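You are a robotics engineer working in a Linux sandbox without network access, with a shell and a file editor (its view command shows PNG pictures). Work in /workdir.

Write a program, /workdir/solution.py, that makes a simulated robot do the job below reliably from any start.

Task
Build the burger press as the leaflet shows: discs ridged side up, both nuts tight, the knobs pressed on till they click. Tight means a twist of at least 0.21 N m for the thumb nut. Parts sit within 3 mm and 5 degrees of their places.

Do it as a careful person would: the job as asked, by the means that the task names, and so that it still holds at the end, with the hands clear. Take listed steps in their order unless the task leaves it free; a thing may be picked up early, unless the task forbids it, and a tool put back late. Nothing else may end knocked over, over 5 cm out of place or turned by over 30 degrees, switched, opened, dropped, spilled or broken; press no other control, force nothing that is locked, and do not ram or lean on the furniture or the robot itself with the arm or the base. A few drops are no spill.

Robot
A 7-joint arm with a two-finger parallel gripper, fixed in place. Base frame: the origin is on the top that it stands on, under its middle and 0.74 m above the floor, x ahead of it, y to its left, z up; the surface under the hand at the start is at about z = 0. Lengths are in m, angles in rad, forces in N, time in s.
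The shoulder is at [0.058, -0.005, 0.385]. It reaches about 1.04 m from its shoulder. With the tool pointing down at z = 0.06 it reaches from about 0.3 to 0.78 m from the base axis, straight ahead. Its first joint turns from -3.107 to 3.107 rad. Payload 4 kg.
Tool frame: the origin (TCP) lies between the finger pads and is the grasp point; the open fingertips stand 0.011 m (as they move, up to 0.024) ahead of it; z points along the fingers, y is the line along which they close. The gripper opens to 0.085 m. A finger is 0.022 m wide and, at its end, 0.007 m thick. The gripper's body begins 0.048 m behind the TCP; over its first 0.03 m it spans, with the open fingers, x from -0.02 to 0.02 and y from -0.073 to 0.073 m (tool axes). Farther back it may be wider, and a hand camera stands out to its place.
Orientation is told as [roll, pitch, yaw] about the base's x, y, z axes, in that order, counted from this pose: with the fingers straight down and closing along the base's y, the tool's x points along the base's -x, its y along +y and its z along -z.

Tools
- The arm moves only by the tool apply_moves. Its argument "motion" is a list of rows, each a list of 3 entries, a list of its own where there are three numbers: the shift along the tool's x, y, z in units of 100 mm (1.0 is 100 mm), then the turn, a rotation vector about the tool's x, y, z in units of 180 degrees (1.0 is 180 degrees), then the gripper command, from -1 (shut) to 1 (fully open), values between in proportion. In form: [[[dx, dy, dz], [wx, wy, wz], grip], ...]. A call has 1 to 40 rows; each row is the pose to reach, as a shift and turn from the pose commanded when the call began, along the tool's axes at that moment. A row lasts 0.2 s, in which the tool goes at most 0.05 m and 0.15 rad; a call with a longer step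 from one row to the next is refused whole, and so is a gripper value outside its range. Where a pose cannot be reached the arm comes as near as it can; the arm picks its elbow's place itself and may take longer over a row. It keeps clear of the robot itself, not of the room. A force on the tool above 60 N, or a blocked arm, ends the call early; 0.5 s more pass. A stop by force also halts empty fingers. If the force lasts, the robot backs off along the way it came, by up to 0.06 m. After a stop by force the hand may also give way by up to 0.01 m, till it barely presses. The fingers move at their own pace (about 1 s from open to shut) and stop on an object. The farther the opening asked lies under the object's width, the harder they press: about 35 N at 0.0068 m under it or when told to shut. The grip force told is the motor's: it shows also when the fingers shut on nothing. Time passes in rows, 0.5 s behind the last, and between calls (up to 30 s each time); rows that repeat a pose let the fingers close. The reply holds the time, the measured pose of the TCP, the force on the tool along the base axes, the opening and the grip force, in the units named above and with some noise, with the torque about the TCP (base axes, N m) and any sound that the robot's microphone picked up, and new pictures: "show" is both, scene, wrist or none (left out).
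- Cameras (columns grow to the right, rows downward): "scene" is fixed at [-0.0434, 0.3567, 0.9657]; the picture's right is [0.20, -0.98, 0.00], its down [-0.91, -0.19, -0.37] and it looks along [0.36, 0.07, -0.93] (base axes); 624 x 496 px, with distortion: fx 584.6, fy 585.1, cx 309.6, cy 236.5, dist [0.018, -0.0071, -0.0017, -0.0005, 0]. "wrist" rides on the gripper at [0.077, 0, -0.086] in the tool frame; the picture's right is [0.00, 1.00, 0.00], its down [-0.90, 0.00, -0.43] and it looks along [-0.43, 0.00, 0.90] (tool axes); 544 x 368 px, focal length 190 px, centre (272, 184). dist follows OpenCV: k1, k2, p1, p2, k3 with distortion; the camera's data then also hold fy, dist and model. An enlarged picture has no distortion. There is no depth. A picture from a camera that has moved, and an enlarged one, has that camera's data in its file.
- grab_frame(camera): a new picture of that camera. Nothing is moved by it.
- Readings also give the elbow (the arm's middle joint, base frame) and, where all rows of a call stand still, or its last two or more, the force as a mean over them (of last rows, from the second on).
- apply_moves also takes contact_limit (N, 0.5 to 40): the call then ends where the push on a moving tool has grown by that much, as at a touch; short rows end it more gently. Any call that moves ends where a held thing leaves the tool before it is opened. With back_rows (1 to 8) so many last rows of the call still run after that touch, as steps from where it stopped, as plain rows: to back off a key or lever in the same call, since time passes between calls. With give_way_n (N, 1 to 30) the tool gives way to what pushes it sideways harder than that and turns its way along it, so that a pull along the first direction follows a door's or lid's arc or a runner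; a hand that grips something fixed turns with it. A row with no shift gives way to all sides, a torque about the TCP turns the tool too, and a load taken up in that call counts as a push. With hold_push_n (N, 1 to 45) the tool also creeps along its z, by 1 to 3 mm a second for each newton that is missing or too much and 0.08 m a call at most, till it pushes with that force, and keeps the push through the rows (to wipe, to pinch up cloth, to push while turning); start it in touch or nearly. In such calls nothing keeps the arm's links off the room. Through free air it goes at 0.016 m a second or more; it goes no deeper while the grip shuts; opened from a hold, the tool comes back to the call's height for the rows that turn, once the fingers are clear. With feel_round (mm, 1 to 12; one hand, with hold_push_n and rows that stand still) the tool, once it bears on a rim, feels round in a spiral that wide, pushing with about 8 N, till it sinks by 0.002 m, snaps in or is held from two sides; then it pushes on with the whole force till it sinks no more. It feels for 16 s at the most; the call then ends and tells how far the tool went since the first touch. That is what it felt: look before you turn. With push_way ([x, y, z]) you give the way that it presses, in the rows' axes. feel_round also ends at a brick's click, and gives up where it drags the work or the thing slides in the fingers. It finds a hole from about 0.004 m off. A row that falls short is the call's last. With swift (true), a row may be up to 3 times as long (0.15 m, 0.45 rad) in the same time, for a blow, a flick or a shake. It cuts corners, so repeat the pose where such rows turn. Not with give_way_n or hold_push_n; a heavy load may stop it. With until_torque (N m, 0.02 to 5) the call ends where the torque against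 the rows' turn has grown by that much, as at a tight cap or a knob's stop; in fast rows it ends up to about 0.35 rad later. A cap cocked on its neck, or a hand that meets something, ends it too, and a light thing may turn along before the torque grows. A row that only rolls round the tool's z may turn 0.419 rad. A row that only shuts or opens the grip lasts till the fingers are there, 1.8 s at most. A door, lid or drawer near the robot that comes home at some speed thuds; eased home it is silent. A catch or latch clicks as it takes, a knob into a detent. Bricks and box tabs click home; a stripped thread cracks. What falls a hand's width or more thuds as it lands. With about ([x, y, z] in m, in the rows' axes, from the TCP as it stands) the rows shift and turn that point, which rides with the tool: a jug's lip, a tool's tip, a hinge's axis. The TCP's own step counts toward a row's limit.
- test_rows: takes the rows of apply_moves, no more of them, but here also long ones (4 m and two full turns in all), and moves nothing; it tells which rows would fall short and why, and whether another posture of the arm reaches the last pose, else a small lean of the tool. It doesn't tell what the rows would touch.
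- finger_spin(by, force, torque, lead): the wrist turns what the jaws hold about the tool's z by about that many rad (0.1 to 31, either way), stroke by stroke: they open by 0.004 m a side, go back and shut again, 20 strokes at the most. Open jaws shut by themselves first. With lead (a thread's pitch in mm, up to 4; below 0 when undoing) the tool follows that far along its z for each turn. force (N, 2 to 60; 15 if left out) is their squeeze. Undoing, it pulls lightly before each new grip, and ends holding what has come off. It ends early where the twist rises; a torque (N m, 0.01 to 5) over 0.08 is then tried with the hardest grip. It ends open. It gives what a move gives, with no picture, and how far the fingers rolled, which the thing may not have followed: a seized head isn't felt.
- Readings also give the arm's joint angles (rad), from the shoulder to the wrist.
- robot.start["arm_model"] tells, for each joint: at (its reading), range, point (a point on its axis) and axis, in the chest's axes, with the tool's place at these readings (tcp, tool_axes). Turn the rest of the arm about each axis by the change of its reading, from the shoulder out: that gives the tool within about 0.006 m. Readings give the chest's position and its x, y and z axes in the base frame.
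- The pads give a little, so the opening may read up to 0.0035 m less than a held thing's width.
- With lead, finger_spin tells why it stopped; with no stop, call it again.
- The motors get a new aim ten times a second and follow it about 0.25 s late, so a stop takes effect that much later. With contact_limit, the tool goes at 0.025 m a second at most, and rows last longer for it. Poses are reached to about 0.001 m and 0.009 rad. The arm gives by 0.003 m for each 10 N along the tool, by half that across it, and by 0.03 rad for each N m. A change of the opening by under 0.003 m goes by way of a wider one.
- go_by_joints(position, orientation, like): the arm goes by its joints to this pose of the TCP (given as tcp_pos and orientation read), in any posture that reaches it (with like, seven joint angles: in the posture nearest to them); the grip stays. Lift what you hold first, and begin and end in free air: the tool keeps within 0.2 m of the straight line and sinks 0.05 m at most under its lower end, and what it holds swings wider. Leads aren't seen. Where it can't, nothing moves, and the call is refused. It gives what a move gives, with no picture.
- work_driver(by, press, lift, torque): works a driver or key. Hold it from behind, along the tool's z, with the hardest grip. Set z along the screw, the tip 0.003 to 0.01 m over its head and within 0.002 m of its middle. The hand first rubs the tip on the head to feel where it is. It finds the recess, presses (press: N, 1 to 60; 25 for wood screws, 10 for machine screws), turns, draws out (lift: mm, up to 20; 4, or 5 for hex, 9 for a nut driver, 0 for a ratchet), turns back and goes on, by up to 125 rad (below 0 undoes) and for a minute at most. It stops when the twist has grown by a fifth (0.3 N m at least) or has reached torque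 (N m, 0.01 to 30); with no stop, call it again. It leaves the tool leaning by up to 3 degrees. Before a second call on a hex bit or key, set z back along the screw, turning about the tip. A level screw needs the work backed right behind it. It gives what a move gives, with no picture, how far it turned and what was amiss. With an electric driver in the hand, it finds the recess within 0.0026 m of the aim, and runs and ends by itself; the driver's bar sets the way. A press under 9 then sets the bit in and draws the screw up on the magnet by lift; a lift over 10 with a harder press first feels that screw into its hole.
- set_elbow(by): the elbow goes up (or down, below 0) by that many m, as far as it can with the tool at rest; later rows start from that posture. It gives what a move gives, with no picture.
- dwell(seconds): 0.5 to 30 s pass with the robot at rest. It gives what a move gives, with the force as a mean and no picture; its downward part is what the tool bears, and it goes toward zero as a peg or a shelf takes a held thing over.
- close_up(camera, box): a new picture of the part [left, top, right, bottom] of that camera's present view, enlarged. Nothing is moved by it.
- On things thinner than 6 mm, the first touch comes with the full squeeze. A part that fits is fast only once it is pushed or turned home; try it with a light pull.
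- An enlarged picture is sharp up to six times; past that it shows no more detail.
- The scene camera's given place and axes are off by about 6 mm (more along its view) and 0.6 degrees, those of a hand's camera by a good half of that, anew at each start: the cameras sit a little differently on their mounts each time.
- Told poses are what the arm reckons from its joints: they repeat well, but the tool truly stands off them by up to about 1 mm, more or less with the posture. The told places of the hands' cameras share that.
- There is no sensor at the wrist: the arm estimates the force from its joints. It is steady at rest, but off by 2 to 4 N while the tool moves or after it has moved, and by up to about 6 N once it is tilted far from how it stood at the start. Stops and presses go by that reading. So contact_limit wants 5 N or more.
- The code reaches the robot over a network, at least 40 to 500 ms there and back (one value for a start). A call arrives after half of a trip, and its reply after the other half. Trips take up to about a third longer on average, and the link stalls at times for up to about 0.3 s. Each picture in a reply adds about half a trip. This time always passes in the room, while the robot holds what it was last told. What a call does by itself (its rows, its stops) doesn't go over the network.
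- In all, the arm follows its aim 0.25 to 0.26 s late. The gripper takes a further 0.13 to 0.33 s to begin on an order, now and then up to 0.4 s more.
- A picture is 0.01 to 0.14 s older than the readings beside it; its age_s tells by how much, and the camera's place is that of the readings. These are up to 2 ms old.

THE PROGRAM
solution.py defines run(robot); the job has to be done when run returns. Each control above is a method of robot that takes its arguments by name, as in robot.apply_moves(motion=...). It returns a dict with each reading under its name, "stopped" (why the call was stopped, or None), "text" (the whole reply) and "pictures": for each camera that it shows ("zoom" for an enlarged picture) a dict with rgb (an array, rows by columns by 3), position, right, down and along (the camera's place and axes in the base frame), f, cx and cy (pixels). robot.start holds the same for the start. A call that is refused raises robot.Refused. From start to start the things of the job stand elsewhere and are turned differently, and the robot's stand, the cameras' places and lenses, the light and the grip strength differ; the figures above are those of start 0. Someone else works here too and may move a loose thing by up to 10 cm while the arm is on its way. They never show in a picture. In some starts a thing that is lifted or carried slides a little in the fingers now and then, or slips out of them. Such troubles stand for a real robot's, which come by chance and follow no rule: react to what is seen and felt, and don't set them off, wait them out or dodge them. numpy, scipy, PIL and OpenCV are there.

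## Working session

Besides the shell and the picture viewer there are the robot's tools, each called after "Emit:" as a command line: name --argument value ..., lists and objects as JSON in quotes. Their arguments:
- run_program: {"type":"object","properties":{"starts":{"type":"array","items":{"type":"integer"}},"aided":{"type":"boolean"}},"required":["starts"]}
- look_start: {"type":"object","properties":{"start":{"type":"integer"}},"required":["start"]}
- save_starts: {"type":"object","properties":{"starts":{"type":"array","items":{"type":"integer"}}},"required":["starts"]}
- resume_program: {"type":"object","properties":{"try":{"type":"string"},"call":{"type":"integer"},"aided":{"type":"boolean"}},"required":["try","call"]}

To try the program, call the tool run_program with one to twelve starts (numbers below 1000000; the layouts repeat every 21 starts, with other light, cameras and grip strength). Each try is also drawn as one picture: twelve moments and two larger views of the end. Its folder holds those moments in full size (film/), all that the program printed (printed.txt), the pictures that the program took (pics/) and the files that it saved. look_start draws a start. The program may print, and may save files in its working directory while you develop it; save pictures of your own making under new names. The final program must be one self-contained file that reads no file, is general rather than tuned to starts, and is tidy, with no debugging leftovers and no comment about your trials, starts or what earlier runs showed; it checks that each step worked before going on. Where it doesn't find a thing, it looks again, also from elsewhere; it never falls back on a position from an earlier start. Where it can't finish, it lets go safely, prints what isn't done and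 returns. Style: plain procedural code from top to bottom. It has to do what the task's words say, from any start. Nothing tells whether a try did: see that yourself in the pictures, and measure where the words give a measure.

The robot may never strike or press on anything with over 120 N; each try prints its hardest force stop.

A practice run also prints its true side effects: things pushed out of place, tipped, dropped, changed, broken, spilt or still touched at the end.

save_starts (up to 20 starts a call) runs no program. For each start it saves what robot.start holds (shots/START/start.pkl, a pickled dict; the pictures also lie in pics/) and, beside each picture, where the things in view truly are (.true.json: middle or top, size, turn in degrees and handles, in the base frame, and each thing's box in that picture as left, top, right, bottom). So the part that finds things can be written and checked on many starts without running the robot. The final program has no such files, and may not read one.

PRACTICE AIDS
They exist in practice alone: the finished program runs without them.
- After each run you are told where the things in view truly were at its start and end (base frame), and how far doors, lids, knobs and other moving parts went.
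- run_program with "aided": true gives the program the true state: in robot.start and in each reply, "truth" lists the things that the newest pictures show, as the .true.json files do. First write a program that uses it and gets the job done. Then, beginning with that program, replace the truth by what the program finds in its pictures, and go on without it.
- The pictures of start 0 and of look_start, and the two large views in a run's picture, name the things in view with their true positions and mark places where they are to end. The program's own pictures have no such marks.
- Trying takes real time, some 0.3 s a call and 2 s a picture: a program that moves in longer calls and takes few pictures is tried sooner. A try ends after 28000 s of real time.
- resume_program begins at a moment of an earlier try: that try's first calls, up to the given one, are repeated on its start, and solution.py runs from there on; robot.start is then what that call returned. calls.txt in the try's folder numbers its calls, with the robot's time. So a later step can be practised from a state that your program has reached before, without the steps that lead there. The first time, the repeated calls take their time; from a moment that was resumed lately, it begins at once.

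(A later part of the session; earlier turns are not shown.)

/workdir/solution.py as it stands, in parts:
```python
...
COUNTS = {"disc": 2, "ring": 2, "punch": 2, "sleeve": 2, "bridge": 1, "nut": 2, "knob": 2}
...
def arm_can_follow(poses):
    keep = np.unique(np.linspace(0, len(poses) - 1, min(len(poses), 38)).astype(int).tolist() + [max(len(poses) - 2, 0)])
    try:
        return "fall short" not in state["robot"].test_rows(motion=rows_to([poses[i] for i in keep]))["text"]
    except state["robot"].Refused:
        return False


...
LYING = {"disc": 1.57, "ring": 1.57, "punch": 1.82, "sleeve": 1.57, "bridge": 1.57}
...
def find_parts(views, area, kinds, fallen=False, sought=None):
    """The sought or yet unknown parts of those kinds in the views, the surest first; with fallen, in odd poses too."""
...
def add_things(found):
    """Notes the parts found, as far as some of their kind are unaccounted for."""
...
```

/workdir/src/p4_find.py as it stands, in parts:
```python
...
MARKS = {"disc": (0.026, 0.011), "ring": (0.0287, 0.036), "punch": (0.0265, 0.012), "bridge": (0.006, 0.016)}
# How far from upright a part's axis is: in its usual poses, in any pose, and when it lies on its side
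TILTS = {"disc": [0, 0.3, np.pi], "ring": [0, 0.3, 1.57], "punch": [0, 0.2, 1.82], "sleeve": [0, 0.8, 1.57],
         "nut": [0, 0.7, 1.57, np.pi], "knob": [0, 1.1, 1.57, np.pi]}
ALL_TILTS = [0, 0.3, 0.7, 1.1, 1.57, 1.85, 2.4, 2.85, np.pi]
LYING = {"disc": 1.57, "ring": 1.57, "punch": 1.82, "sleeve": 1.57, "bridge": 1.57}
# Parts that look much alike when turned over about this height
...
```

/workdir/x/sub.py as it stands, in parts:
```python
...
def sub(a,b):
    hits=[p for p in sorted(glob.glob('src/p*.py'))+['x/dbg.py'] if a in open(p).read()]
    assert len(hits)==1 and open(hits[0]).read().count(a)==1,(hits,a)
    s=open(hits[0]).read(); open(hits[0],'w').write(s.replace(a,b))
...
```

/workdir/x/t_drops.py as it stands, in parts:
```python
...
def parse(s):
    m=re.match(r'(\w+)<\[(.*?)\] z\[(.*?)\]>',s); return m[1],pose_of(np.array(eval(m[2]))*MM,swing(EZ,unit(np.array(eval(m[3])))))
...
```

```bash
cd /workdir && cat src/p5_look.py src/p6_hand.py
```

```text
# ---------------------------------------------------------------------------
# Looking round
# ---------------------------------------------------------------------------
# Where the hand goes in a search: bearing from the work, lean, distance from the shoulder and height
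LOOKOUTS = [(0, 0.1, 0.35, 0.5), (-0.5, 0.2, 0.4, 0.45), (-1.0, -0.2, 0.3, 0.35), (-1.6, -0.3, 0.25, 0.25),
            (-0.5, -0.4, 0.25, 0.25), (0.5, -0.3, 0.3, 0.3), (0.9, 0.2, 0.4, 0.45), (0.4, 0.4, 0.55, 0.45),
            (-0.7, 0.5, 0.6, 0.4)]


def loose(kinds):
    """The known parts of those kinds that are not yet built in."""
    return [thing for thing in state["things"] if thing["kind"] in kinds and "step" not in thing]


def forget(thing):
    state["things"] = [other for other in state["things"] if other is not thing]


def middle_of(thing):
    return part_middle(thing["kind"], thing["pose"])


def unaccounted(kind):
    return COUNTS[kind] - sum(thing["kind"] == kind for thing in state["things"])


def add_things(found):
    """Notes the parts found, as far as some of their kind are unaccounted for."""
    for thing in found:
        if unaccounted(thing["kind"]) > 0 and not any(overlap(thing, other) for other in loose([thing["kind"]])):
            doubts = [spot for kind, spot in state["mistaken"] if kind == thing["kind"]]
            if thing["score"] > SURE or all(norm(spot - middle_of(thing)) > 0.02 for spot in doubts):
                state["things"].append(thing)


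def fit_camera(views):
    """Finds how the camera sits on the hand, and where the base is, from the base's posts and bosses.

    Returns the typical miss in pixels."""
    base = state["base"]
    for reach in (0.012, 0.002):
        seen = []
        for view in views:
            rough = fit("base", base["pose"], [view], freedom(reach / 3, reach / 3), reach)
            for name, x in BASE_PINS:
                pin = fit(name, rough @ pose_of(x * EX), [view], freedom([0.0007, 0.0007, 0], 0), 0.002)
                top = EZ * part_height(name)
                if in_sight(view, place(pin, top), 12) and edge_scores(name, pin, [view])[0] > 0.35:
                    seen.append((view, x * EX + top, project(view, place(pin, top))))
        if len(seen) < 10:
            return np.inf
        start = base["pose"]

        def misses(x):
            state["camera_fix"] = pose_of(x[:3], turn(x[3:6]))
            base["pose"] = start @ pose_of([x[6], x[7], 0], turn(EZ * x[8]))
            pixels = [project(view, place(base["pose"], point)) - pixel for view, point, pixel in seen]
            return np.concatenate(pixels + [30 * x[:6]])

        left = misses(least_squares(misses, np.zeros(9), loss="soft_l1", f_scale=0.4, x_scale=MM).x)
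    return np.median(np.abs(left))


def calibrate(overviews):
    """Looks at the base with the hand turned every way, and fits the camera to those views."""
    base, views, earlier = state["base"], [], []
    for twist in (-2.3, -1.2, 0, 1.2, 2.3):
        if go_to_see(place(base["pose"], 0.05 * EZ), 0.25, earlier[-2:], [base], (twist - 0.2, twist + 0.2)):
            for side in (-1, 1):
                views.append(snap(place(base["pose"], [(side * MOULD_X, 0, 0.02), (side * POST_X, 0, 0.1)]), 0.025))
            earlier.append(views[-1])
    return len(earlier) > 2 and fit_camera(overviews + views) < 1


def work_bearing(scene):
    """The bearing of the spot that the scene camera looks at."""
    eye, along = np.array(scene["position"]), np.array(scene["along"])
    return bearing_of(eye - along * eye[2] / along[2])


def survey(out, height):
    """Maps the table, calibrates the camera on the base and notes the parts; tells whether that worked."""
    ahead = state["ahead"]
    side = 1 if bearing_and_twist(state["tool"])[0] > ahead else -1
    area = state["area"] = (SHOULDER + 0.3 * heading(ahead), 0.9)
    state.update(things=[], boards=[], room=[], camera_fix=np.eye(4))
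    lift_to(0.4)
    plan = [(0.75, 0.3), (0.25, 0.1), (-0.25, 0.1), (-0.75, 0.3)]
    views = [view for view in (overview(ahead + side * off, lean, out, height) for off, lean in plan) if view]
    if len(views) < 2:
        return False
    learn_light(views)
    pose = find_box(views, area, "base") if map_room(views, area) else None
    if pose is None:
        return False
    state["base"] = {"kind": "base", "pose": pose}
    state["things"] = [state["base"]]
    unknown_parts = (pose_of([0, 0, 0]), np.array([3, 3, 0.1]))
    state["boards"] = [unknown_parts]
    calibrated = calibrate(views)
    state["boards"] = []
    if not calibrated or not map_room(views, area):
        return False
    for kind in ("dark board", "pale board"):
        pose = find_box(views, area, kind)
        if pose is not None:
            state["boards"] += [(middle, half + [2 * MM, 2 * MM, 0]) for middle, half in solids_of(kind, pose)]
    add_things(find_parts(views, area, COUNTS))
    return True


def search(kind):
    """Looks over the table from one place after another till a loose part of that kind shows."""
    views, found = [], []
    for off, lean, out, height in islice(state["lookouts"], len(LOOKOUTS)):
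        view = overview(state["ahead"] + off, lean, out, height)
        if view:
            views = views[-1:] + [view]
            found += find_parts(views, state["area"], [kind], True)
            add_things(thing for thing in found if thing["score"] > LIKELY)
        if loose([kind]):
            return True
    add_things(sorted(found, key=lambda thing: -thing["score"]))
    return bool(loose([kind]))


def snap_part(kind, pose, margin):
    return snap(place(pose, part_points(kind)), margin)


def spot_again(thing, view):
    """The pose at which a wide view shows a part that has left its place, or None."""
    found = find_parts([view], (middle_of(thing), 0.24), [thing["kind"]], True, thing)
    return found[0]["pose"] if found else None


def nudged(kind, pose, view):
    """The pose, shifted by no more than the arm's own error to where the view shows the part."""
    seen = fit(kind, pose, [view], freedom([MM, MM, 0], 0), 0.003)
    return seen if norm(seen[:3, 3] - pose[:3, 3]) < 0.0025 else pose


def inspect(thing):
    """Measures a loose part from two sides; tells whether it was found."""
    kind, taken, good = thing["kind"], [], []
    for _ in range(6):
        if not go_to_see(middle_of(thing), 0.28 if kind in ("bridge", "punch") else 0.23, taken[-3:], [thing]):
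            unwind()
            continue
        view = snap_part(kind, thing["pose"], 0.025)
        taken.append(view)
        pose = settle(kind, thing["pose"], good + [view], True)[1]
        seen = dict(thing, pose=nudged(kind, pose, view))
        if likeness(kind, seen["pose"], [view]) < LIKELY or is_another(seen, [view], thing):
            moved = spot_again(thing, snap_part(kind, thing["pose"], 0.13))
            if moved is None:
                continue
            good, view = [], snap_part(kind, moved, 0.025)
            pose = settle(kind, moved, [view], True)[1]
        good = [other for other in good + [view] if likeness(kind, nudged(kind, pose, other), [other]) > LIKELY]
        if good:
            thing["pose"] = pose
        if len(good) > 1:
            return True
    return False


# ---------------------------------------------------------------------------
# Picking up and putting down
# ---------------------------------------------------------------------------
# In mm: the width, the heights between which the fingers may bear, the height
# of the spot to grip, and how far behind the fingertips that spot best lies.
GRIPS = {"disc": (53, 0, 10, 6, 3.5), "ring": (59, 0, 36, 24, 12), "punch": (12, 15, 86, 68, 18),
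         "sleeve": (22, 0, 48, 34, 13), "bridge": (34, 0, 12, 7, 4.5), "nut": (29, 5, 18, 12, 7),
         "knob": (34, 15, 25, 20, 11)}
GRIPS = {name: np.array(sizes) * MM for name, sizes in GRIPS.items()}
STRAIGHT = 0.12


def width_in_hand(kind, held):
    """How wide a part is between the fingers: across it, or from face to face."""
    return part_height(kind) if abs(held[1, 2]) > 0.7 else GRIPS[kind][0]


def bearing_length(kind, held):
    """Over what length the pads bear on a part that has this pose in the hand."""
    width, low, high = GRIPS[kind][:3]
    heights = np.linspace(low, high, 21)
    lengths = []
    for along in np.linspace(-0.1, 0.1, 51) if kind == "bridge" else [0]:
        x, _, z = place(held, np.outer(heights, EZ) + along * EX).T
        depth = fingertip(width) - z
        lengths.append(((np.abs(x) < 0.0095) & (depth > 0.0005) & (depth < 0.035)).mean() * (high - low))
    return max(lengths)


def resting_hand(kind, held, tilt):
    """The tool's pose that lays a held part on the origin, its axis tilted so far from upright."""
    axis = hand_axes(0) @ held[:3, 2]
    tool = pose_of([0, 0, 0], swing(axis, -leaning(np.arctan2(-axis[1], -axis[0]), tilt)) @ hand_axes(0))
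    middle, points = part_middle(kind, tool @ held), place(tool @ held, part_points(kind))
    return shifted(tool, -np.array([middle[0], middle[1], points[:, 2].min()]))


def can_rest(kind, held, tilt):
    balls = hand_balls(width_in_hand(kind, held))
    heights = place(resting_hand(kind, held, tilt), balls[:, :3])[:, 2]
    return np.all(heights - 1.15 * balls[:, 3] > 0.0018)


def ready_to_fit(kind, held):
    """Whether a part with this pose in the hand can go to its place without being put down first."""
    off = abs(place(held, EZ * GRIPS[kind][3])[0])
    upright = EZ @ hand_axes(0, leaning(0, state["lean"]))
    return (angle_between(held[:3, 2], upright) < STRAIGHT and off < (0.017 if kind == "bridge" else 0.0075)
            and bearing_length(kind, held) > 0.003)


def ways_to_hold(kind):
    """Poses of a part in the hand from which it can be fitted or set down, each with a cost."""
    width, _, _, spot, best_depth = GRIPS[kind]
    offsets = np.outer([0, -4, 4, -8, 8], [MM, 0])
    if kind == "bridge":
        offsets = np.outer([0, -8, 8, -15, 15, -35, 35, -70, 70, -106, 106], [0, MM])
    ways = []
    for pitch in np.radians(np.r_[-150:151:10]):
        axes = (hand_axes(0) @ turn(EY * pitch)).T
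        for (aside, along), short in product(offsets, np.array([0, 1.5, 3, 5, 7, 10, 13]) * MM):
            held = pose_of([aside, 0, fingertip(width) - best_depth + short], axes) @ pose_of([along, 0, -spot])
            length = bearing_length(kind, held)
            if length < 0.004:
                continue
            steps = (0 if ready_to_fit(kind, held) else 1 if can_rest(kind, held, 0)
                     else 2 if kind != "bridge" and can_rest(kind, held, np.pi / 2) else None)
            if steps is not None:
                ways.append((5 * steps + abs(pitch) + 60 * abs(aside + along) + 120 * short + 0.012 / length, held))
    return ways


def ways_by_faces(kind):
    """Poses of a part that the fingers hold by its two faces, only to move it, each with a cost."""
    height, radius = part_height(kind), part_points(kind)[:, 1].max()
    ways = []
    for side, pitch, depth in product((-1, 1), (0, -0.4, 0.4), (0.017, 0.012)):
        rim = pose_of(EZ * (fingertip(height) - depth), turn(EY * pitch))
        held = rim @ pose_of(EZ * radius, turn(EX * side * np.pi / 2)) @ pose_of(-EZ * height / 2)
        ways.append((16 + abs(pitch) - 100 * depth, held))
    return ways


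def grasp_frames(kind, pose):
    """Poses that are as good as the part's own for gripping it, each with a cost."""
    frames, spins = [(0, pose)], np.arange(24) * np.pi / 12
    if kind in ("ring", "sleeve") and pose[2, 2] < 0.5:
        frames.append((0, pose @ pose_of(EZ * part_height(kind), turn(EX * np.pi))))
    if kind == "bridge":
        roll, middle, spins = np.arctan2(pose[2, 1], pose[2, 2]), EZ * part_height(kind) / 2, (0, np.pi)
        frames += [(3 * abs(back), pose @ pose_of(middle, turn(-EX * back)) @ pose_of(-middle))
                   for back in (roll / 2, roll) if abs(back) < 0.7]
    else:
        frames = [(0, frame @ pose_of([0, 0, 0], turn(EZ * np.arctan2(frame[2, 1], frame[2, 0]))))
                  for _, frame in frames]
    return [(cost, frame @ pose_of([0, 0, 0], turn(EZ * spin))) for cost, frame in frames for spin in spins]


def roomy_grasps(thing, ways):
    """The grasps in those ways that have room all round, as (cost, tool pose, opening)."""
    frame_costs, frames = map(np.array, zip(*grasp_frames(thing["kind"], thing["pose"])))
    way_costs, ways = map(np.array, zip(*ways))
    width, solids = width_in_hand(thing["kind"], ways[0]), obstacles([thing])
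    tools = (frames[:, None] @ np.linalg.inv(ways)).reshape(-1, 4, 4)
    costs = (frame_costs[:, None] + way_costs).ravel()
    good = (tools[:, 2, 2] < -0.4) & in_reach(tools)
    tools, costs = tools[good], costs[good]
    twist = np.abs(bearing_and_twist(tools)[1])
    costs += 0.2 * twist + 3 * np.maximum(twist - 2.2, 0) + 2 * np.abs(tools[:, 2, 1]) + 2 * (1 + tools[:, 2, 2])
    costs += 0.7 * ~in_reach(tools, -0.012)
    for failed in thing.get("failed", []):
        costs += 4 * (np.abs(tools[:, :3, 1] @ failed[:3, 1]) > 0.9) * (tools[:, :3, 2] @ failed[:3, 2] > 0.97)
    order, plans = np.argsort(costs), []
    while len(order) and len(plans) < 600:
        batch, order = order[:900], order[900:]
        batch = batch[lowest(tools[batch], hand_balls(width)) > 0.0017]
        for gap, gap_cost in ((0.007, 0), (0.003, 0.8)):
            balls = hand_balls(width + 2 * gap)
            room = np.minimum(*(clearance(tools[batch] @ pose_of(-EZ * back), balls, solids) for back in (0, 0.03)))
            good = (room > 0.0015) & (lowest(tools[batch], balls * [1, 1, 1, 1.15]) > 0.0017)
            totals = costs[batch] + gap_cost + 250 * np.maximum(0.012 - room, 0)
            plans += [(total, tools[i], width + 2 * gap) for total, i in zip(totals[good], batch[good])]
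    return plans


def plan_grasps(thing):
    """Tool poses and openings that take the part, the best first and no two alike."""
    plans, chosen = roomy_grasps(thing, ways_to_hold(thing["kind"])), []
    if thing["kind"] != "punch":
        plans += roomy_grasps(thing, ways_by_faces(thing["kind"]))
    for _, tool, opening in sorted(plans, key=lambda plan: plan[0]):
        if len(chosen) < 12 and all(np.abs(tool - other)[:3, :3].max() > 0.15 for other, _ in chosen):
            chosen.append((tool, opening))
    return chosen


def still_held():
    """Whether the part is still in the fingers; a lost one is noted as lying under the hand."""
    thing = state["held"]
    if thing is not None and state["opening"] < width_in_hand(thing["kind"], thing["pose"]) - 0.005:
        note(state["robot"].dwell(seconds=1))
    if thing is not None and state["opening"] < 0.004:
        state["held"] = None
        spot = (state["tool"] @ thing["pose"])[:3, 3] * [1, 1, 0]
        state["things"].insert(0, {"kind": thing["kind"], "pose": pose_of(spot)})
        set_opening(FULL_OPEN)
    return state["held"] is not None


def look_in_hand():
    """Measures how the held part sits in the fingers; tells whether it was seen there."""
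    if not still_held():
        return False
    kind, held = state["held"]["kind"], state["held"]["pose"]
    points = place(held, part_points(kind))
    view = snap(place(state["tool"], points[points[:, 0] > -0.03]), 0.012)
    tool, grip = state["tool"], place(held, EZ * GRIPS[kind][3]) * [kind != "bridge", 1, 1]
    results = []
    for pitch, play in ((0, 1), (0, 4), (-0.2, 4), (0.2, 4), (-0.45, 4), (0.45, 4)):
        start = tool @ pose_of(grip, turn(EY * pitch)) @ shifted(held, -grip)
        basis = freedom(np.array([play, 0.4, play]) * MM, [0.005, 0.025 * play, 0.005], tool[:3, :3])
        pose = fit(kind, start, [view], basis, 0.0025 * play)
        results.append((np.nan_to_num(edge_scores(kind, pose, [view])[0]) - 0.01 * play, pose))
    score, pose = max(results, key=lambda result: result[0])
    if score > 0.36:
        state["held"]["pose"] = np.linalg.inv(tool) @ pose
    return score > 0.36


def drag_clear():
    """Draws a bridge that is held by one end to where it has more room, and leaves it there."""
    balls, solids = carried_balls(), obstacles()
    ways = [[shifted(state["tool"], EZ * 0.004 + heading(angle) * length) for length in np.arange(10) * 0.01]
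            for angle in np.arange(16) * np.pi / 8]
    merits = [20 * np.minimum(clearance(way, balls, solids + state["boards"]), 0).sum() + in_reach(way).all()
              + on_table(spread(way, balls), 0.02).all() + clearance(way, balls, solids)[-1] for way in ways]
    follow(ways[np.argmax(merits)], 0.005, contact_limit=15)
    shift_by(EZ * (0.002 - lowest([state["tool"]], hand_balls(state["opening"]))[0]), 0.003, contact_limit=10)
    if still_held():
        let_go()


def lift_clear():
    """Lifts the held part off the table or off the press, or lets go of it; tells whether it is still held."""
    kind, held = state["held"]["kind"], state["held"]["pose"]
    points = place(state["tool"] @ held, part_points(kind))
    if kind == "bridge" and abs(local(held, EZ * fingertip(state["opening"]))[0]) > 0.055:
        drag_clear()
    elif over_base(points):
        if not feel_way(shifted(state["tool"], EZ * max(0.14 - points[:, 2].min(), 0.01)), 0.005, 12) and still_held():
            let_go()
    else:
        lifted = shifted(state["tool"], EZ * 0.014)
        follow([lifted, lifted @ pose_of(-EZ * 0.03)], stride=0.015)
    return still_held()


def pick_up(thing):
    """Takes a measured part and lifts it clear; tells whether it is in the hand."""
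    kind = thing["kind"]
    for grasp, opening in plan_grasps(thing):
        engaged = fingertip(opening) - local(grasp, place(thing["pose"], part_points(kind)))[:, 2].min()
        entry = grasp @ pose_of(-EZ * min(engaged + 0.008, 0.06))
        if abs(state["opening"] - opening) > 0.003:
            set_opening(opening)
        if travel(entry @ pose_of(-EZ * 0.025), then=[entry, grasp]):
            break
    else:
        thing["blocked"] = thing.get("blocked", 0) + 1
        return False
    view = snap_part(kind, thing["pose"], 0.012)
    if not edge_scores(kind, nudged(kind, thing["pose"], view), [view])[0] > 0.38:
        return False
    thing.setdefault("failed", []).append(grasp)
    if not follow([entry]):
        return False
    follow([grasp], contact_limit=9)
    if norm(state["tool"][:3, 3] - grasp[:3, 3]) < 0.0035:
        set_opening(0)
        held = np.linalg.inv(state["tool"]) @ thing["pose"]
        if -0.004 < state["opening"] - width_in_hand(kind, held) < 0.003:
            forget(thing)
            state["held"] = {"kind": kind, "pose": held}
            return lift_clear()
        set_opening(opening)
    follow([entry @ pose_of(-EZ * 0.025)], stride=0.02)
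    return False


def let_go(gap=0.005, back=0.05):
    """Opens the fingers a little and draws them off the part; returns the part."""
    thing = {"kind": state["held"]["kind"], "pose": state["tool"] @ state["held"]["pose"]}
    if state["grip"] == -1:
        set_opening(max(state["opening"], width_in_hand(thing["kind"], state["held"]["pose"])) + 2 * gap)
    state["held"] = None
    state["things"].insert(0, thing)
    follow([state["tool"] @ pose_of(-EZ * (back + 0.025 * (thing["kind"] == "punch")))], stride=0.025)
    return thing


def free_spots(kind, held, tilt):
    """Tool poses that lay the held part on bare table where it can be taken up again, the best first."""
    spots = np.array([SHOULDER * [1, 1, 0] + out * heading(state["ahead"] + off)
                      for out in np.arange(0.32, 0.67, 0.03) for off in np.arange(-1.5, 1.5, 0.06)])
    solids = obstacles() + state["boards"]
    spots = spots[on_table(spots, 0.07) & (distance_to(solids, spots) > 0.035)]
    rest = resting_hand(kind, held, tilt)
    retake = pose_of(rest[:3, 3], hand_axes(0, unit(-(rest @ held)[:3, 2] - 1.1 * EZ)))
    places = np.array([pose_of(spot, axes) for axes in turn(np.outer(np.arange(12) * np.pi / 6, EZ))
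                       for spot in spots]).reshape(-1, 4, 4)
    for pose in (rest, shifted(rest @ pose_of(-EZ * 0.05), EZ * 0.02), retake):
        places = places[in_reach(places @ pose, -0.015)]
    places = places[np.abs(bearing_and_twist(places @ rest)[1]) < 2.2]
    tools = places @ rest
    outline = spread(tools, place(held, part_points(kind)[::3]))
    room = np.minimum(distance_to(solids, outline), local(state["front"], outline)[..., 1] - 0.04).min(1)
    costs = 40 * np.maximum(0.075 - room, 0) + 2 * norm(tools[:, :3, 3] - state["tool"][:3, 3])
    costs += 0.15 * np.abs(tools - state["tool"])[:, :3, :3].sum((1, 2))
    places = places[room > 0.015][np.argsort(costs[room > 0.015])][:400]
    tools, balls = places @ rest, hand_balls(width_in_hand(kind, held) + 0.014)
    return tools[(clearance(tools, balls, obstacles()) > 0.015) & (clearance(tools, balls, state["boards"]) > 0.004)
                 & (clearance(places @ retake, balls[balls[:, 0] == 0], obstacles()) > 0.015)]


def put_down():
    """Sets the held part on a free spot, as upright as the hand allows; tells whether the hand is empty."""
    for margin in (0.025, 0.025, 0.012, 0.003, 0.003):
        if not still_held():
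            return True
        kind, held = state["held"]["kind"], state["held"]["pose"]
        steady = [0, 0.1, 0.2, 0.35] + [0.6, 0.9] * (kind == "bridge")
        tilts = steady + [np.pi / 2, 1.2, np.pi, angle_between(held[:3, 2], -EZ)]
        tilt = next((tilt for tilt in tilts if can_rest(kind, held, tilt)), tilts[-1])
        for tool in free_spots(kind, held, tilt)[:60:4]:
            if travel(shifted(tool, EZ * 0.04), [tool], margin) or not still_held():
                break
        else:
            continue
        look_in_hand()
        if state["held"] and np.abs(place(state["held"]["pose"] - held, part_points(kind))).max() < 0.0025:
            if feel_way(shifted(tool, EZ * 0.005), 0.005, 10):
                follow([shifted(tool, -EZ * 0.0012)], stride=0.002, contact_limit=7)
            if still_held():
                let_go(0.006)
    return state["held"] is None


def locate(thing):
    """Measures a part; one that isn't where it was thought to be is forgotten."""
    if inspect(thing):
        return True
    state["mistaken"].append((thing["kind"], middle_of(thing)))
    forget(thing)
    return False


def make_room(thing):
    """Moves away the nearest loose part that crowds this one."""
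    points = place(thing["pose"], part_points(thing["kind"]))
    gaps = [(distance_to(solids_of(other["kind"], other["pose"]), points).min(), other)
            for other in loose(COUNTS) if other is not thing]
    for gap, other in sorted(gaps, key=lambda pair: pair[0])[:3]:
        if gap < 0.12 and locate(other) and pick_up(other):
            look_in_hand()
            put_down()
            return


def fetch(kind):
    """Gets a part of that kind into the hand, held so that it can be fitted; tells whether that worked."""
    for _ in range(16):
        if not put_down() or not (loose([kind]) or search(kind)):
            return False
        thing = min(loose([kind]), key=lambda part: 3 * part.get("blocked", 0) + len(part.get("failed", [])) // 2
                    - 7 * over_base(middle_of(part)))
        if thing.get("blocked"):
            make_room(thing)
        if put_down() and locate(thing) and pick_up(thing) and look_in_hand():
            if ready_to_fit(kind, state["held"]["pose"]):
                return True
    return False
```

```bash
cd /workdir && cat src/p7_build.py; cat x/dbg.py
```

```text
# ---------------------------------------------------------------------------
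# Building
# ---------------------------------------------------------------------------
# For each kind, in mm above the table: where its underside sits, and the top
# of what it has to pass over; then the shape that shows where it goes, and
# the height of that shape's origin.
SEATS = {"disc": (20, 25, "boss", 0), "ring": (20, 32, "disc", 20), "punch": (32, 56, "ring", 20),
         "sleeve": (20, 102, "post", 0), "bridge": (68, 132, "post", 0), "nut": (80, 102, "post", 0),
         "knob": (120, 132, "rod", 32)}
STEPS = [(kind, side * x) for kind, x in (("disc", MOULD_X), ("ring", MOULD_X), ("punch", MOULD_X), ("sleeve", POST_X))
         for side in (-1, 1)]
STEPS += [("bridge", 0.0), ("nut", -POST_X), ("nut", POST_X), ("knob", -MOULD_X), ("knob", MOULD_X)]
# How far above its seat a part meets its thread or its catch
FIRST_TOUCH = {"nut": 7.5 * MM, "knob": 10 * MM}
THREAD_PITCH = 1.25 * MM
TIGHT, AMPLE = 0.21, 0.35


def seat_of(kind, x):
    return state["base"]["pose"] @ pose_of([x, 0, SEATS[kind][0] * MM])


def tool_for(seat, yaw):
    """The tool's pose that puts the held part on the seat, the camera on the side of yaw in the seat's axes."""
    back = np.linalg.inv(state["held"]["pose"])
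    spin = yaw - np.arctan2(back[1, 0], back[0, 0])
    if state["held"]["kind"] == "bridge":
        spin = np.pi * np.round(spin / np.pi)
    return seat @ pose_of([0, 0, 0], turn(EZ * spin)) @ back


def go_over(kind, seat):
    """Carries the held part to where the camera sees its seat past it; returns the yaw to fit it at, or None."""
    yaws = np.linspace(0, 2 * np.pi, 2 if kind == "bridge" else 24, endpoint=False)
    tools = np.array([tool_for(seat, yaw) for yaw in yaws])
    balls = hand_balls(GRIPS[kind][0] + 0.01)
    room = clearance(tools, balls, obstacles())
    twists = bearing_and_twist(tools)[1]
    costs = 0.3 * np.abs(twists) + np.abs(np.sin(yaws))
    costs += 150 * np.maximum(0.015 - clearance(tools, balls[balls[:, 3] > 0], obstacles()), 0)
    rise = max(SEATS[kind][1] + 25, 115) * MM - seat[2, 3]
    for i in [i for i in np.argsort(costs) if room[i] > 0 and in_reach(tools[i], 0.015)][:8]:
        above = shifted(tools[i], EZ * rise)
        aside = turn(EZ * np.sign(twists[i]) * 1.2 * (kind == "bridge"))
        lookout = above @ pose_of([0, 0, 0], aside) @ pose_of(-EX * 0.04)
        if not in_reach(lookout, 0.01):
            lean = leaning(bearing_of(lookout[:3, 3]), least_lean(lookout[:3, 3], 0.03))
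            lookout[:3, :3] = swing(lookout[:3, 2], lean) @ lookout[:3, :3]
        if travel(lookout, then=sweep(lookout, above) + [tools[i]]):
            return yaws[i]
        if not still_held():
            break
    return None


def sight_seat(kind, x):
    """The seat as the camera now sees it, or None if it isn't where it was."""
    _, _, guide, height = SEATS[kind]
    base, spots = state["base"]["pose"], []
    for along in (-POST_X, POST_X) if kind == "bridge" else (x,):
        expected = base @ pose_of([along, 0, height * MM])
        view = snap_part(guide, expected, 0.012)
        pose = fit(guide, expected, [view], freedom([0.0015, 0.0015, 0], 0), 0.005)
        if not edge_scores(guide, pose, [view])[0] > 0.38:
            return None
        spots.append(pose[:3, 3] * [1, 1, 0])
    way = spots[1] - spots[0] if kind == "bridge" else base[:3, 0]
    return pose_of(np.mean(spots, axis=0) + EZ * SEATS[kind][0] * MM, turn(EZ * np.arctan2(way[1], way[0])))


def height_over(seat):
    """How far the held part is above its seat."""
    return (state["tool"] @ state["held"]["pose"])[2, 3] - seat[2, 3]


def line_up(kind, x):
    """Holds the part just over what it has to pass; returns its seat and the yaw, or None."""
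    yaw = go_over(kind, seat_of(kind, x))
    if yaw is None or not look_in_hand():
        return None
    seat = sight_seat(kind, x)
    if seat is None:
        state["base"]["doubtful"] = True
        return None
    entry = shifted(seat, EZ * (SEATS[kind][1] - SEATS[kind][0] + 5) * MM)
    way = sweep(state["tool"], tool_for(shifted(seat, EZ * height_over(seat)), yaw))
    for _ in range(4):
        if not ready_to_fit(kind, state["held"]["pose"]):
            return None
        if not follow(way + [tool_for(entry, yaw)], stride=0.025) or not look_in_hand():
            return None
        way = []
        points = place(state["held"]["pose"], part_points(kind))
        if norm(place(state["tool"] - tool_for(entry, yaw), points)[:, :2]).max() < 0.0005:
            break
    return seat, yaw


def work_in(seat, yaw):
    """Lowers the held part as far as it slides, and feels for the way in where it catches."""
    rest = FIRST_TOUCH.get(state["held"]["kind"], 0)
    for feel in (None, 2.5, 4):
        if feel:
            note(state["robot"].apply_moves(motion=rows_to([state["tool"]] * 3), hold_push_n=8, feel_round=feel))
            shift_by(EZ * (rest - 0.0015 - height_over(seat)), 0.004, contact_limit=12)
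        else:
            follow([tool_for(shifted(seat, EZ * (rest - 0.0015)), yaw)], 0.004, contact_limit=12)
        if not still_held():
            return False
        if height_over(seat) < rest + 0.002:
            return True
    return False


def round_nut(seat, height, yaw):
    """Centres the open fingers on a nut that stands so high above its seat."""
    width, knurl = GRIPS["nut"][:2]
    tips = seat[:3, 3] + EZ * (height + knurl)
    way = leaning(bearing_of(tips), least_lean(tips + EZ * fingertip(width), 0.02))
    goal = pose_of(tips + (EZ + way) * 0.0065 - way * fingertip(width), hand_axes(yaw, way))
    follow(sweep(state["tool"], goal))
    state["held"]["pose"] = np.linalg.inv(state["tool"]) @ shifted(seat, EZ * height)


def spin_down(seat):
    """Spins the nut down its thread; tells whether it is seen to be down."""
    height, thread = height_over(seat), FIRST_TOUCH["nut"] + 0.4 * MM
    set_opening(GRIPS["nut"][0] + 0.01)
    for _ in range(8):
        round_nut(seat, height, np.arctan2(state["tool"][1, 0], state["tool"][0, 0]))
        angle = float(min(2 * np.pi * (max(height, thread) + 0.3 * MM) / THREAD_PITCH, 15))
        reply = note(state["robot"].finger_spin(by=angle, torque=AMPLE, lead=THREAD_PITCH / MM))
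        sunk = reply.get("fingers rolled", 0) * THREAD_PITCH / (2 * np.pi)
        expected = shifted(seat, EZ * max(height - sunk, 0))
        seen = fit("nut", expected, [snap_part("nut", expected, 0.012)], freedom([0.0002, 0.0002, 0.002], 0), 0.004)
        height, thread = max(seen[2, 3] - seat[2, 3], 0), thread - sunk
        if height < 1.2 * MM and (thread < 0 or "rose to the torque" in str(reply["stopped"])):
            return True
        height = max(height, thread - 0.4 * MM)
    return height < 2.5 * MM


def draw_up(seat):
    """Turns the nut on with the hardest grip till the twist is ample or the fingers slide; returns the twist."""
    round_nut(seat, 0, bearing_of(seat[:3, 3]) + 0.4)
    rest = state["robot"].dwell(seconds=1)["wrist_torque"][2]
    set_opening(0)
    readings, twist = [0, 0], 0
    while twist < AMPLE and len(readings) < 16:
        reply = note(state["robot"].apply_moves(motion=[[[0, 0, 0], [0, 0, 0.06 / np.pi], -1]]))
        readings.append(reply["wrist_torque"][2] - rest)
        twist = max(twist, np.mean(readings[-3:]))
    set_opening(GRIPS["nut"][0] + 0.01)
    return twist


def screw_on(seat):
    """Spins the nut down and tightens it; tells whether it is down and has taken its thread."""
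    if not spin_down(seat):
        return False
    twists = []
    for _ in range(6):
        twists.append(draw_up(seat))
        if twists[-1] > TIGHT:
            return True
    if np.median(twists) < TIGHT / 2:
        return False
    state["doubts"].append("a nut is down, but not felt to be tight")
    return True


def press_on(seat, yaw):
    """Presses the knob down, harder each time, till it clicks; tells whether it did."""
    for beyond in (0.002, 0.005, 0.008, 0.012):
        follow([tool_for(shifted(seat, -EZ * beyond), yaw)], 0.003, contact_limit=35)
        if "snap" in state["heard"] or "click" in state["heard"]:
            return follow([tool_for(seat, yaw)])
        if not look_in_hand():
            break
    return False


def sits_on(thing, seat):
    """Whether a picture, from here or from elsewhere, shows the part on that seat."""
    kind, views = thing["kind"], []
    for again in range(3):
        if again:
            go_to_see(part_middle(kind, seat), 0.25, views, [thing])
        views.append(snap_part(kind, seat, 0.012))
        if edge_scores(kind, nudged(kind, seat, views[-1]), views[-1:])[0] > 0.38:
            return True
    return False


def fit_part(kind, x):
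    """Takes the held part to its place, and notes the step as done if it sits there."""
    lined_up = line_up(kind, x)
    if lined_up is None:
        return
    seat, yaw = lined_up
    state["heard"] = ""
    home = work_in(seat, yaw)
    if home and kind == "knob":
        home = press_on(seat, yaw)
    if not home:
        if still_held():
            lift_clear()
        return
    if kind == "nut":
        home = screw_on(seat)
    thing = let_go()
    if home and sits_on(thing, seat):
        thing.update(pose=seat, step=(kind, x))


def find_base_again():
    """Measures the base anew, takes back the steps whose parts no longer sit on it, and looks for lost parts."""
    base = state["base"]
    middle, views = base["pose"][:3, 3], []
    for _ in range(3):
        if go_to_see(middle, 0.36, views, state["things"]):
            views.append(snap_part("base", base["pose"], 0.11))
    pose = find_box(views, (middle, 0.3), "base") if views else None
    if pose is not None and likeness("base", pose, views) > likeness("base", base["pose"], views):
        if pose[:3, 0] @ base["pose"][:3, 0] < 0:
            pose = pose @ pose_of([0, 0, 0], turn(EZ * np.pi))
        base["pose"] = pose
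    built = {thing["step"]: thing for thing in state["things"] if "step" in thing}
    for step, thing in built.items():
        thing["pose"] = seat_of(*step)
    for (kind, x), thing in built.items():
        covered = any(later in built and later[1] in (x, 0) for later in STEPS[STEPS.index((kind, x)) + 1:])
        bolted = kind == "bridge" and ("nut", -POST_X) in built
        if not covered and not bolted and not sits_on(thing, thing["pose"]):
            del thing["step"]
    if views:
        add_things(find_parts(views, (middle, 0.2), filter(unaccounted, COUNTS), True))


def steps_left():
    done = [thing.get("step") for thing in state["things"]]
    return [step for step in STEPS if step not in done]


def build():
    """Does the leaflet's steps in their order, each with a few tries."""
    tries = dict.fromkeys(STEPS, 0)
    while steps_left():
        kind, x = steps_left()[0]
        tries[kind, x] += 1
        grip = GRIPS[kind][3] + fingertip(GRIPS[kind][0]) - GRIPS[kind][4]
        state["lean"] = least_lean(place(seat_of(kind, x), EZ * grip), np.radians(10))
        if tries[kind, x] > 8 or not fetch(kind):
            return
        fit_part(kind, x)
        if state["base"].pop("doubtful", False) and put_down():
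            find_base_again()


def finish():
    """Empties the hand, lifts it clear and tells how things stand."""
    if state["held"] is not None and not put_down():
        shift_by(-EZ * state["tool"][2, 3], 0.005, contact_limit=8)
        let_go()
    lift_to(0.3)
    left = [kind for kind, _ in steps_left()] + state["doubts"]
    print("Not done: " + ", ".join(left) if left else "The burger press is built.")


def run(robot):
    state.update(robot=robot, ahead=work_bearing(robot.start["pictures"]["scene"]), things=[], mistaken=[],
                 lookouts=cycle(LOOKOUTS), doubts=[], held=None, grip=1.0, heard="")
    note(robot.start)
    try:
        if any(survey(out, height) for out, height in ((0.35, 0.56), (0.3, 0.5), (0.42, 0.5))):
            build()
        else:
            print("The press base or the leaflet was not found.")
    except robot.Refused as refusal:
        print("The robot refused a call:", refusal)
    finish()

import pickle, time
LOG=open('log.txt','w')
def log(*a):
    with np.printoptions(precision=4,suppress=True,linewidth=250): print(*a,file=LOG,flush=True)
class Spy:
    def __init__(s,r): s.r=r; s.start=r.start; s.Refused=r.Refused; s.n=0; s.truth={}; s.pics=0
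    def __getattr__(s,name):
        def call(**kw):
            s.n+=1
            try: r=getattr(s.r,name)(**kw)
            except s.Refused as e: log(f'[{s.n}]',name,'REFUSED',e); raise
            o={k:v for k,v in kw.items() if k!='motion'}
            if 'truth' in r: s.last=r['truth']
            for t in r.get('truth',[]) if r['pictures'] else []: s.truth[(t['name'],tuple(t['centre']))]=t
            if 'tcp_pos' in r:
                extra=[l for l in r['text'].split('\n') if not l.startswith(('time_s','tcp_pos','orient','contact_f','wrist_t','width','grasp_f','joint','elbow','chest','mean force'))]
                log(f'[{s.n}]',name[:6],len(kw.get('motion',[])),o or '',f"t={r['time_s']} p={r['tcp_pos']} o={r['orientation']} F={r['contact_force']} T={r['wrist_torque']} w={r['width']} g={r['grasp_force']} q={np.round(r['joint angles'],1).tolist()}".replace(', ',','),*extra)
            elif name=='test_rows':
                if 'every' not in r['text']: log(f'[{s.n}] test',r['text'][-200:])
            return r
        return call
VIEWS=[]
_wv=wrist_view
def wrist_view(p):
    v=_wv(p); v['id']=len(VIEWS); VIEWS.append(1)
    cv2.imwrite(f"w{v['id']:03d}.png",v['rgb'][:,:,::-1])
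    pickle.dump(dict({k:x for k,x in v.items() if k not in('rgb','levels')},fix=state['camera_fix'],call=state['robot'].n,truth=state['robot'].__dict__.get('last')),open(f"w{v['id']:03d}.pkl",'wb'))
    return v
def brief(r):
    if isinstance(r,np.ndarray) and r.shape==(4,4): return f'<{np.round(r[:3,3]*1e3,1).tolist()} z{np.round(r[:3,2],3).tolist()}>'.replace(', ',',')
    if isinstance(r,dict): return r['kind']+brief(r['pose'])+(f" s{r['score']:.2f}" if 'score' in r else '') if 'kind' in r else f"v{r.get('id')}"
    if isinstance(r,(list,tuple)): return '('+' '.join(brief(x) for x in r[:3])+(f' ..{len(r)}' if len(r)>3 else '')+')'
    if isinstance(r,(float,np.floating)): return f'{r:.4g}'
    if isinstance(r,np.ndarray): return str(np.round(r,4).tolist()) if r.size<7 else f'arr{r.shape}'
    return str(r)
def trace(name,after=None):
    f=globals().get(name)
    if f is None: return
    def g(*a,**k):
        t0=time.process_time(); r=f(*a,**k)
        log('#',name,*[brief(x) for x in a],'->',brief(r),after() if after else '',f'cpu {time.process_time()-t0:.1f}',f'v{len(VIEWS)-1}'); return r
    globals()[name]=g
_fit=fit; QUIET=[0]
def fit(kind,pose,views,*a,**k):
    r=_fit(kind,pose,views,*a,**k)
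    import sys
    who=sys._getframe(1).f_code.co_name
    if who not in('fitted','fit_camera','<listcomp>','find_leaflet','find_box','look_in_hand'): log('   fit',who,kind,brief(views),brief(r),'moved',np.round((r-pose)[:3,3]*1e3,1),edge_scores(kind,r,views))
    elif who=='look_in_hand': QUIET.append(round(float(likeness(kind,r,views)),2))
    return r
for n in 'survey search inspect spot_again plan_grasps pick_up put_down let_go go_over sight_seat line_up map_room find_box sits_on find_base_again screw_on spin_down draw_up press_on fit_part fetch work_in unwind make_room lift_clear drag_clear'.split(): trace(n)
trace('fit_camera',lambda:(np.round(state['camera_fix'][:3,3]*1e3,1),np.round(turn_vector(state['camera_fix'])*1e3,1),brief(state['base'])))
trace('look_in_hand',lambda:(brief(state['held']),QUIET[-6:]))
trace('add_things',lambda:'\n   '.join(brief(t) for t in state['things']))
def checkpoint(tag):
    pickle.dump({k:v for k,v in state.items() if k not in('robot','reply','lookouts')},open(f"state_{state['robot'].n}.pkl",'wb')); log('CHECKPOINT',tag,state['robot'].n)

_fetch=fetch
def fetch(kind):
    checkpoint(kind); return _fetch(kind)
_run=run
def run(robot):
    robot=Spy(robot)
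    if 'SAVED' in globals():
        state.update(SAVED,robot=robot,heard='',doubts=[],lookouts=cycle(LOOKOUTS)); note(robot.start); build(); finish()
    else: _run(robot)
```

```bash
cd /workdir && cat x/sub.py && awk 'length>120 {print FILENAME": "FNR": "length}' src/*.py && cat > x/lint.py <<'E'
import ast,builtins,glob
src=''.join(open(f).read() for f in sorted(glob.glob('/workdir/src/p*.py')))
t=ast.parse(src)
top=set(dir(builtins))
for n in t.body:
    if isinstance(n,ast.FunctionDef): top.add(n.name)
    else:
        for m in ast.walk(n):
            if isinstance(m,ast.Name) and isinstance(m.ctx,ast.Store): top.add(m.id)
            if isinstance(m,ast.alias): top.add((m.asname or m.name).split('.')[0])
used=set(m.id for m in ast.walk(t) if isinstance(m,ast.Name) and isinstance(m.ctx,ast.Load))
print('unused',[n for n in top-set(dir(builtins)) if n not in used])
for n in t.body:
    if isinstance(n,ast.FunctionDef):
        loc=set()
        for m in ast.walk(n):
            if isinstance(m,ast.Name) and isinstance(m.ctx,ast.Store): loc.add(m.id)
            if isinstance(m,ast.arg): loc.add(m.arg)
            if isinstance(m,ast.FunctionDef) and m is not n: loc.add(m.name)
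        ld=set(m.id for m in ast.walk(n) if isinstance(m,ast.Name) and isinstance(m.ctx,ast.Load))
        if ld-loc-top: print(n.name,'undefined',ld-loc-top)
        if loc-ld-{'_'}: print(n.name,'unused local',loc-ld-{'_'})
        sh=loc&{x.name for x in t.body if isinstance(x,ast.FunctionDef)}
        if sh: print(n.name,'shadows',sh)
print('long',[i+1 for i,l in enumerate(src.split('\n')) if len(l)>120])
E
python3 x/lint.py
```

```text
import glob,re
def sub(a,b):
    hits=[p for p in sorted(glob.glob('src/p*.py'))+['x/dbg.py'] if a in open(p).read()]
    assert len(hits)==1 and open(hits[0]).read().count(a)==1,(hits,a)
    s=open(hits[0]).read(); open(hits[0],'w').write(s.replace(a,b))
def redef(name,text):
    for p in sorted(glob.glob('src/p*.py')):
        s=open(p).read(); m=re.search(r'^def '+name+r'\(.*?(?=^\S|\Z)',s,re.S|re.M) and re.search(r'^def '+name+r'\(.*?\n(?=\n\n|\Z)',s,re.S|re.M)
        if m: open(p,'w').write(s[:m.start()]+text.strip('\n')+'\n'+s[m.end():]); return
    raise KeyError(name)
src/p3_motion.py: 282: 121
unused ['run']
run undefined {'refusal'}
long [584]
```

```bash
cd /workdir && export OMP_NUM_THREADS=1 OPENBLAS_NUM_THREADS=1; cat x/t_parts.py; time python3 x/t_parts.py 2>&1 | tail -40
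```

```text
exec(open('x/off.py').read())
from multiprocessing import Pool
cv2.setNumThreads(1)
KINDS=['disc','ring','punch','sleeve','bridge','nut','knob']
def one(s):
    d,wide,T,out=load(s); fix,got=pickle.load(open(f'x/cache/fine{s}.pkl','rb')); state['camera_fix']=fix
    state.update(pickle.load(open(f'x/cache/room{s}.pkl','rb')))
    W=[lv(d,i) for i in wide]; t0=time.time()
    map_room(W,state['area']); state['base']=dict(kind='base',pose=find_box(W,state['area'],'base')); state['things']=[state['base']]
    F=find_parts(W,state['area'],KINDS); txt=f'{s:2d} '; used=[]
    for k in KINDS:
        txt+=k[:2]+':'
        for t in T:
            if NAMES.get(t['name'])==k:
                m=[f for f in F if f['kind']==k and norm(part_middle(k,f['pose'])-t['centre'])<.015]
                if not m: txt+='MISS,'; continue
                f=m[0]; used.append(id(f)); e=norm(part_middle(k,f['pose'])-t['centre'])*1e3; tl=np.degrees(angle_between(f['pose'][:3,2],EZ))
                txt+=f"{f['score']*100:.0f}"+(f'({e:.0f}mm)' if e>4 else '')+(f"[{tl:.0f}/{t['tilt']}]" if abs(tl-t['tilt'])>12 else '')+','
        txt+=' '
    txt+=' FP '+' '.join(f"{f['kind'][:2]}{f['score']*100:.0f}"+(str(f['pose'][:2,3].round(2)) if f['score']>.4 else '') for f in [f for f in F if id(f) not in used][:5])
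    return txt+f' {time.time()-t0:.0f}s'
if __name__=='__main__':
    for l in Pool(2).map(one,[int(a) for a in sys.argv[1:]] or range(21)): print(l)
 0 di:57(5mm),58, ri:60,64, pu:57,61, sl:63,66, br:69, nu:54,60, kn:57,62,  FP  19s
 1 di:53,57, ri:58,59, pu:52,57, sl:52,59, br:57(7mm), nu:59,56, kn:52,57,  FP  37s
 2 di:60,63, ri:72,69, pu:75,68, sl:66,66, br:57, nu:74,46, kn:63,64,  FP  25s
 3 di:55,63, ri:67,60, pu:66,67, sl:73,67, br:67, nu:69(4mm),52, kn:64,70,  FP  24s
 4 di:65,61, ri:66,69, pu:73,73, sl:72,74, br:73, nu:72,57, kn:70,75,  FP  25s
 5 di:60,60, ri:70,73, pu:73,72, sl:74,76, br:82, nu:61,77, kn:77,75,  FP  29s
 6 di:64,64, ri:78,82, pu:78,72, sl:75,80, br:81, nu:80,66, kn:71,73,  FP  18s
 7 di:63,61, ri:68,70, pu:73,73, sl:67,76, br:83, nu:81,65, kn:66,73,  FP sl31 23s
 8 di:65,66, ri:59,69, pu:73,74, sl:72,78, br:77, nu:71,82, kn:72,68,  FP  26s
 9 di:63,64, ri:75,76, pu:60,75, sl:75,74, br:84, nu:74,76, kn:60,72,  FP  24s
10 di:65,73, ri:72,73, pu:66,74, sl:77,66, br:76, nu:65,81, kn:60,82,  FP br34 28s
11 di:70,67, ri:80,79, pu:80,76, sl:73,77, br:94, nu:66,73, kn:67,75,  FP  28s
12 di:57,59, ri:59,58, pu:68,65, sl:60,71, br:70, nu:70,67, kn:47,53,  FP  30s
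13 di:61,57, ri:68,70, pu:69,67, sl:75,72, br:78, nu:64,80, kn:67,61,  FP sl34 25s
14 di:49,60, ri:55,54, pu:51,54, sl:73,68, br:68, nu:67,60, kn:57,67,  FP  34s
15 di:58,59, ri:63,62, pu:70,MISS, sl:57,66, br:77, nu:52,61, kn:53,63,  FP di49[0.23 0.39] 28s
16 di:58,49, ri:61,60, pu:64,65(4mm), sl:46(12mm),MISS, br:MISS, nu:56(7mm),80, kn:71,42(7mm),  FP sl50[ 0.37 -0.08] sl40 12s
17 di:69,55, ri:67,64, pu:71,65, sl:61,60, br:84, nu:64,60, kn:65,67,  FP  19s
18 di:54,54, ri:62,64, pu:71,73, sl:60,70, br:75, nu:67,64, kn:45(9mm),  FP sl39 sl34 28s
19 di:59(7mm),52(6mm), ri:68(5mm),65(5mm), pu:54(5mm),52, sl:67(5mm),64, br:73(4mm), nu:72(4mm),74(5mm), kn:72,66(4mm),  FP  26s
20 di:60,60, ri:73,74, pu:73,77, sl:77,80, br:80, nu:72,71, kn:73,52,  FP  27s
real	5m3.384s
user	8m42.169s
sys	0m12.503s
```

```bash
cd /workdir && cat > /tmp/e.py <<'E'
exec(open('x/sub.py').read())
sub('''    keep = np.unique(np.linspace(0, len(poses) - 1, min(len(poses), 38)).astype(int).tolist() + [max(len(poses) - 2, 0)])
''','''    last = len(poses) - 1
    keep = np.union1d(np.linspace(0, last, min(len(poses), 38)).astype(int), [max(last - 1, 0)])
''')
sub('''# How far from upright a part's axis is: in its usual poses, in any pose, and when it lies on its side
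TILTS = {"disc": [0, 0.3, np.pi], "ring": [0, 0.3, 1.57], "punch": [0, 0.2, 1.82], "sleeve": [0, 0.8, 1.57],
         "nut": [0, 0.7, 1.57, np.pi], "knob": [0, 1.1, 1.57, np.pi]}
ALL_TILTS = [0, 0.3, 0.7, 1.1, 1.57, 1.85, 2.4, 2.85, np.pi]
LYING''','''# The angles of a part's axis from upright: the usual ones, all that are tried, and when it lies on its side
TILTS = {"disc": [0, 0.3, np.pi], "ring": [0, 0.3, 1.57], "punch": [0, 0.2, 1.82], "sleeve": [0, 0.8, 1.57],
         "nut": [0, 0.7, 1.57, np.pi], "knob": [0, 1.1, 1.57, np.pi]}
ALL_TILTS = [0, 0.3, 0.7, 1.1, 1.57, 1.85, 2.4, 2.85, np.pi]
LYING''')
sub('''    add_things(find_parts(views, area, COUNTS))
    return True''','''    for _ in range(2):
        add_things(find_parts(views, area, filter(unaccounted, COUNTS)))
    return True''')
E
python3 /tmp/e.py && python3 x/lint.py && cat src/p*.py > solution.py && python3 -m py_compile solution.py && tail -c 300 solution.py | cat -A | tail -5
```

```text
unused ['run']
run undefined {'refusal'}
long []
        else:$
            print("The press base or the leaflet was not found.")$
    except robot.Refused as refusal:$
        print("The robot refused a call:", refusal)$
    finish()$
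```

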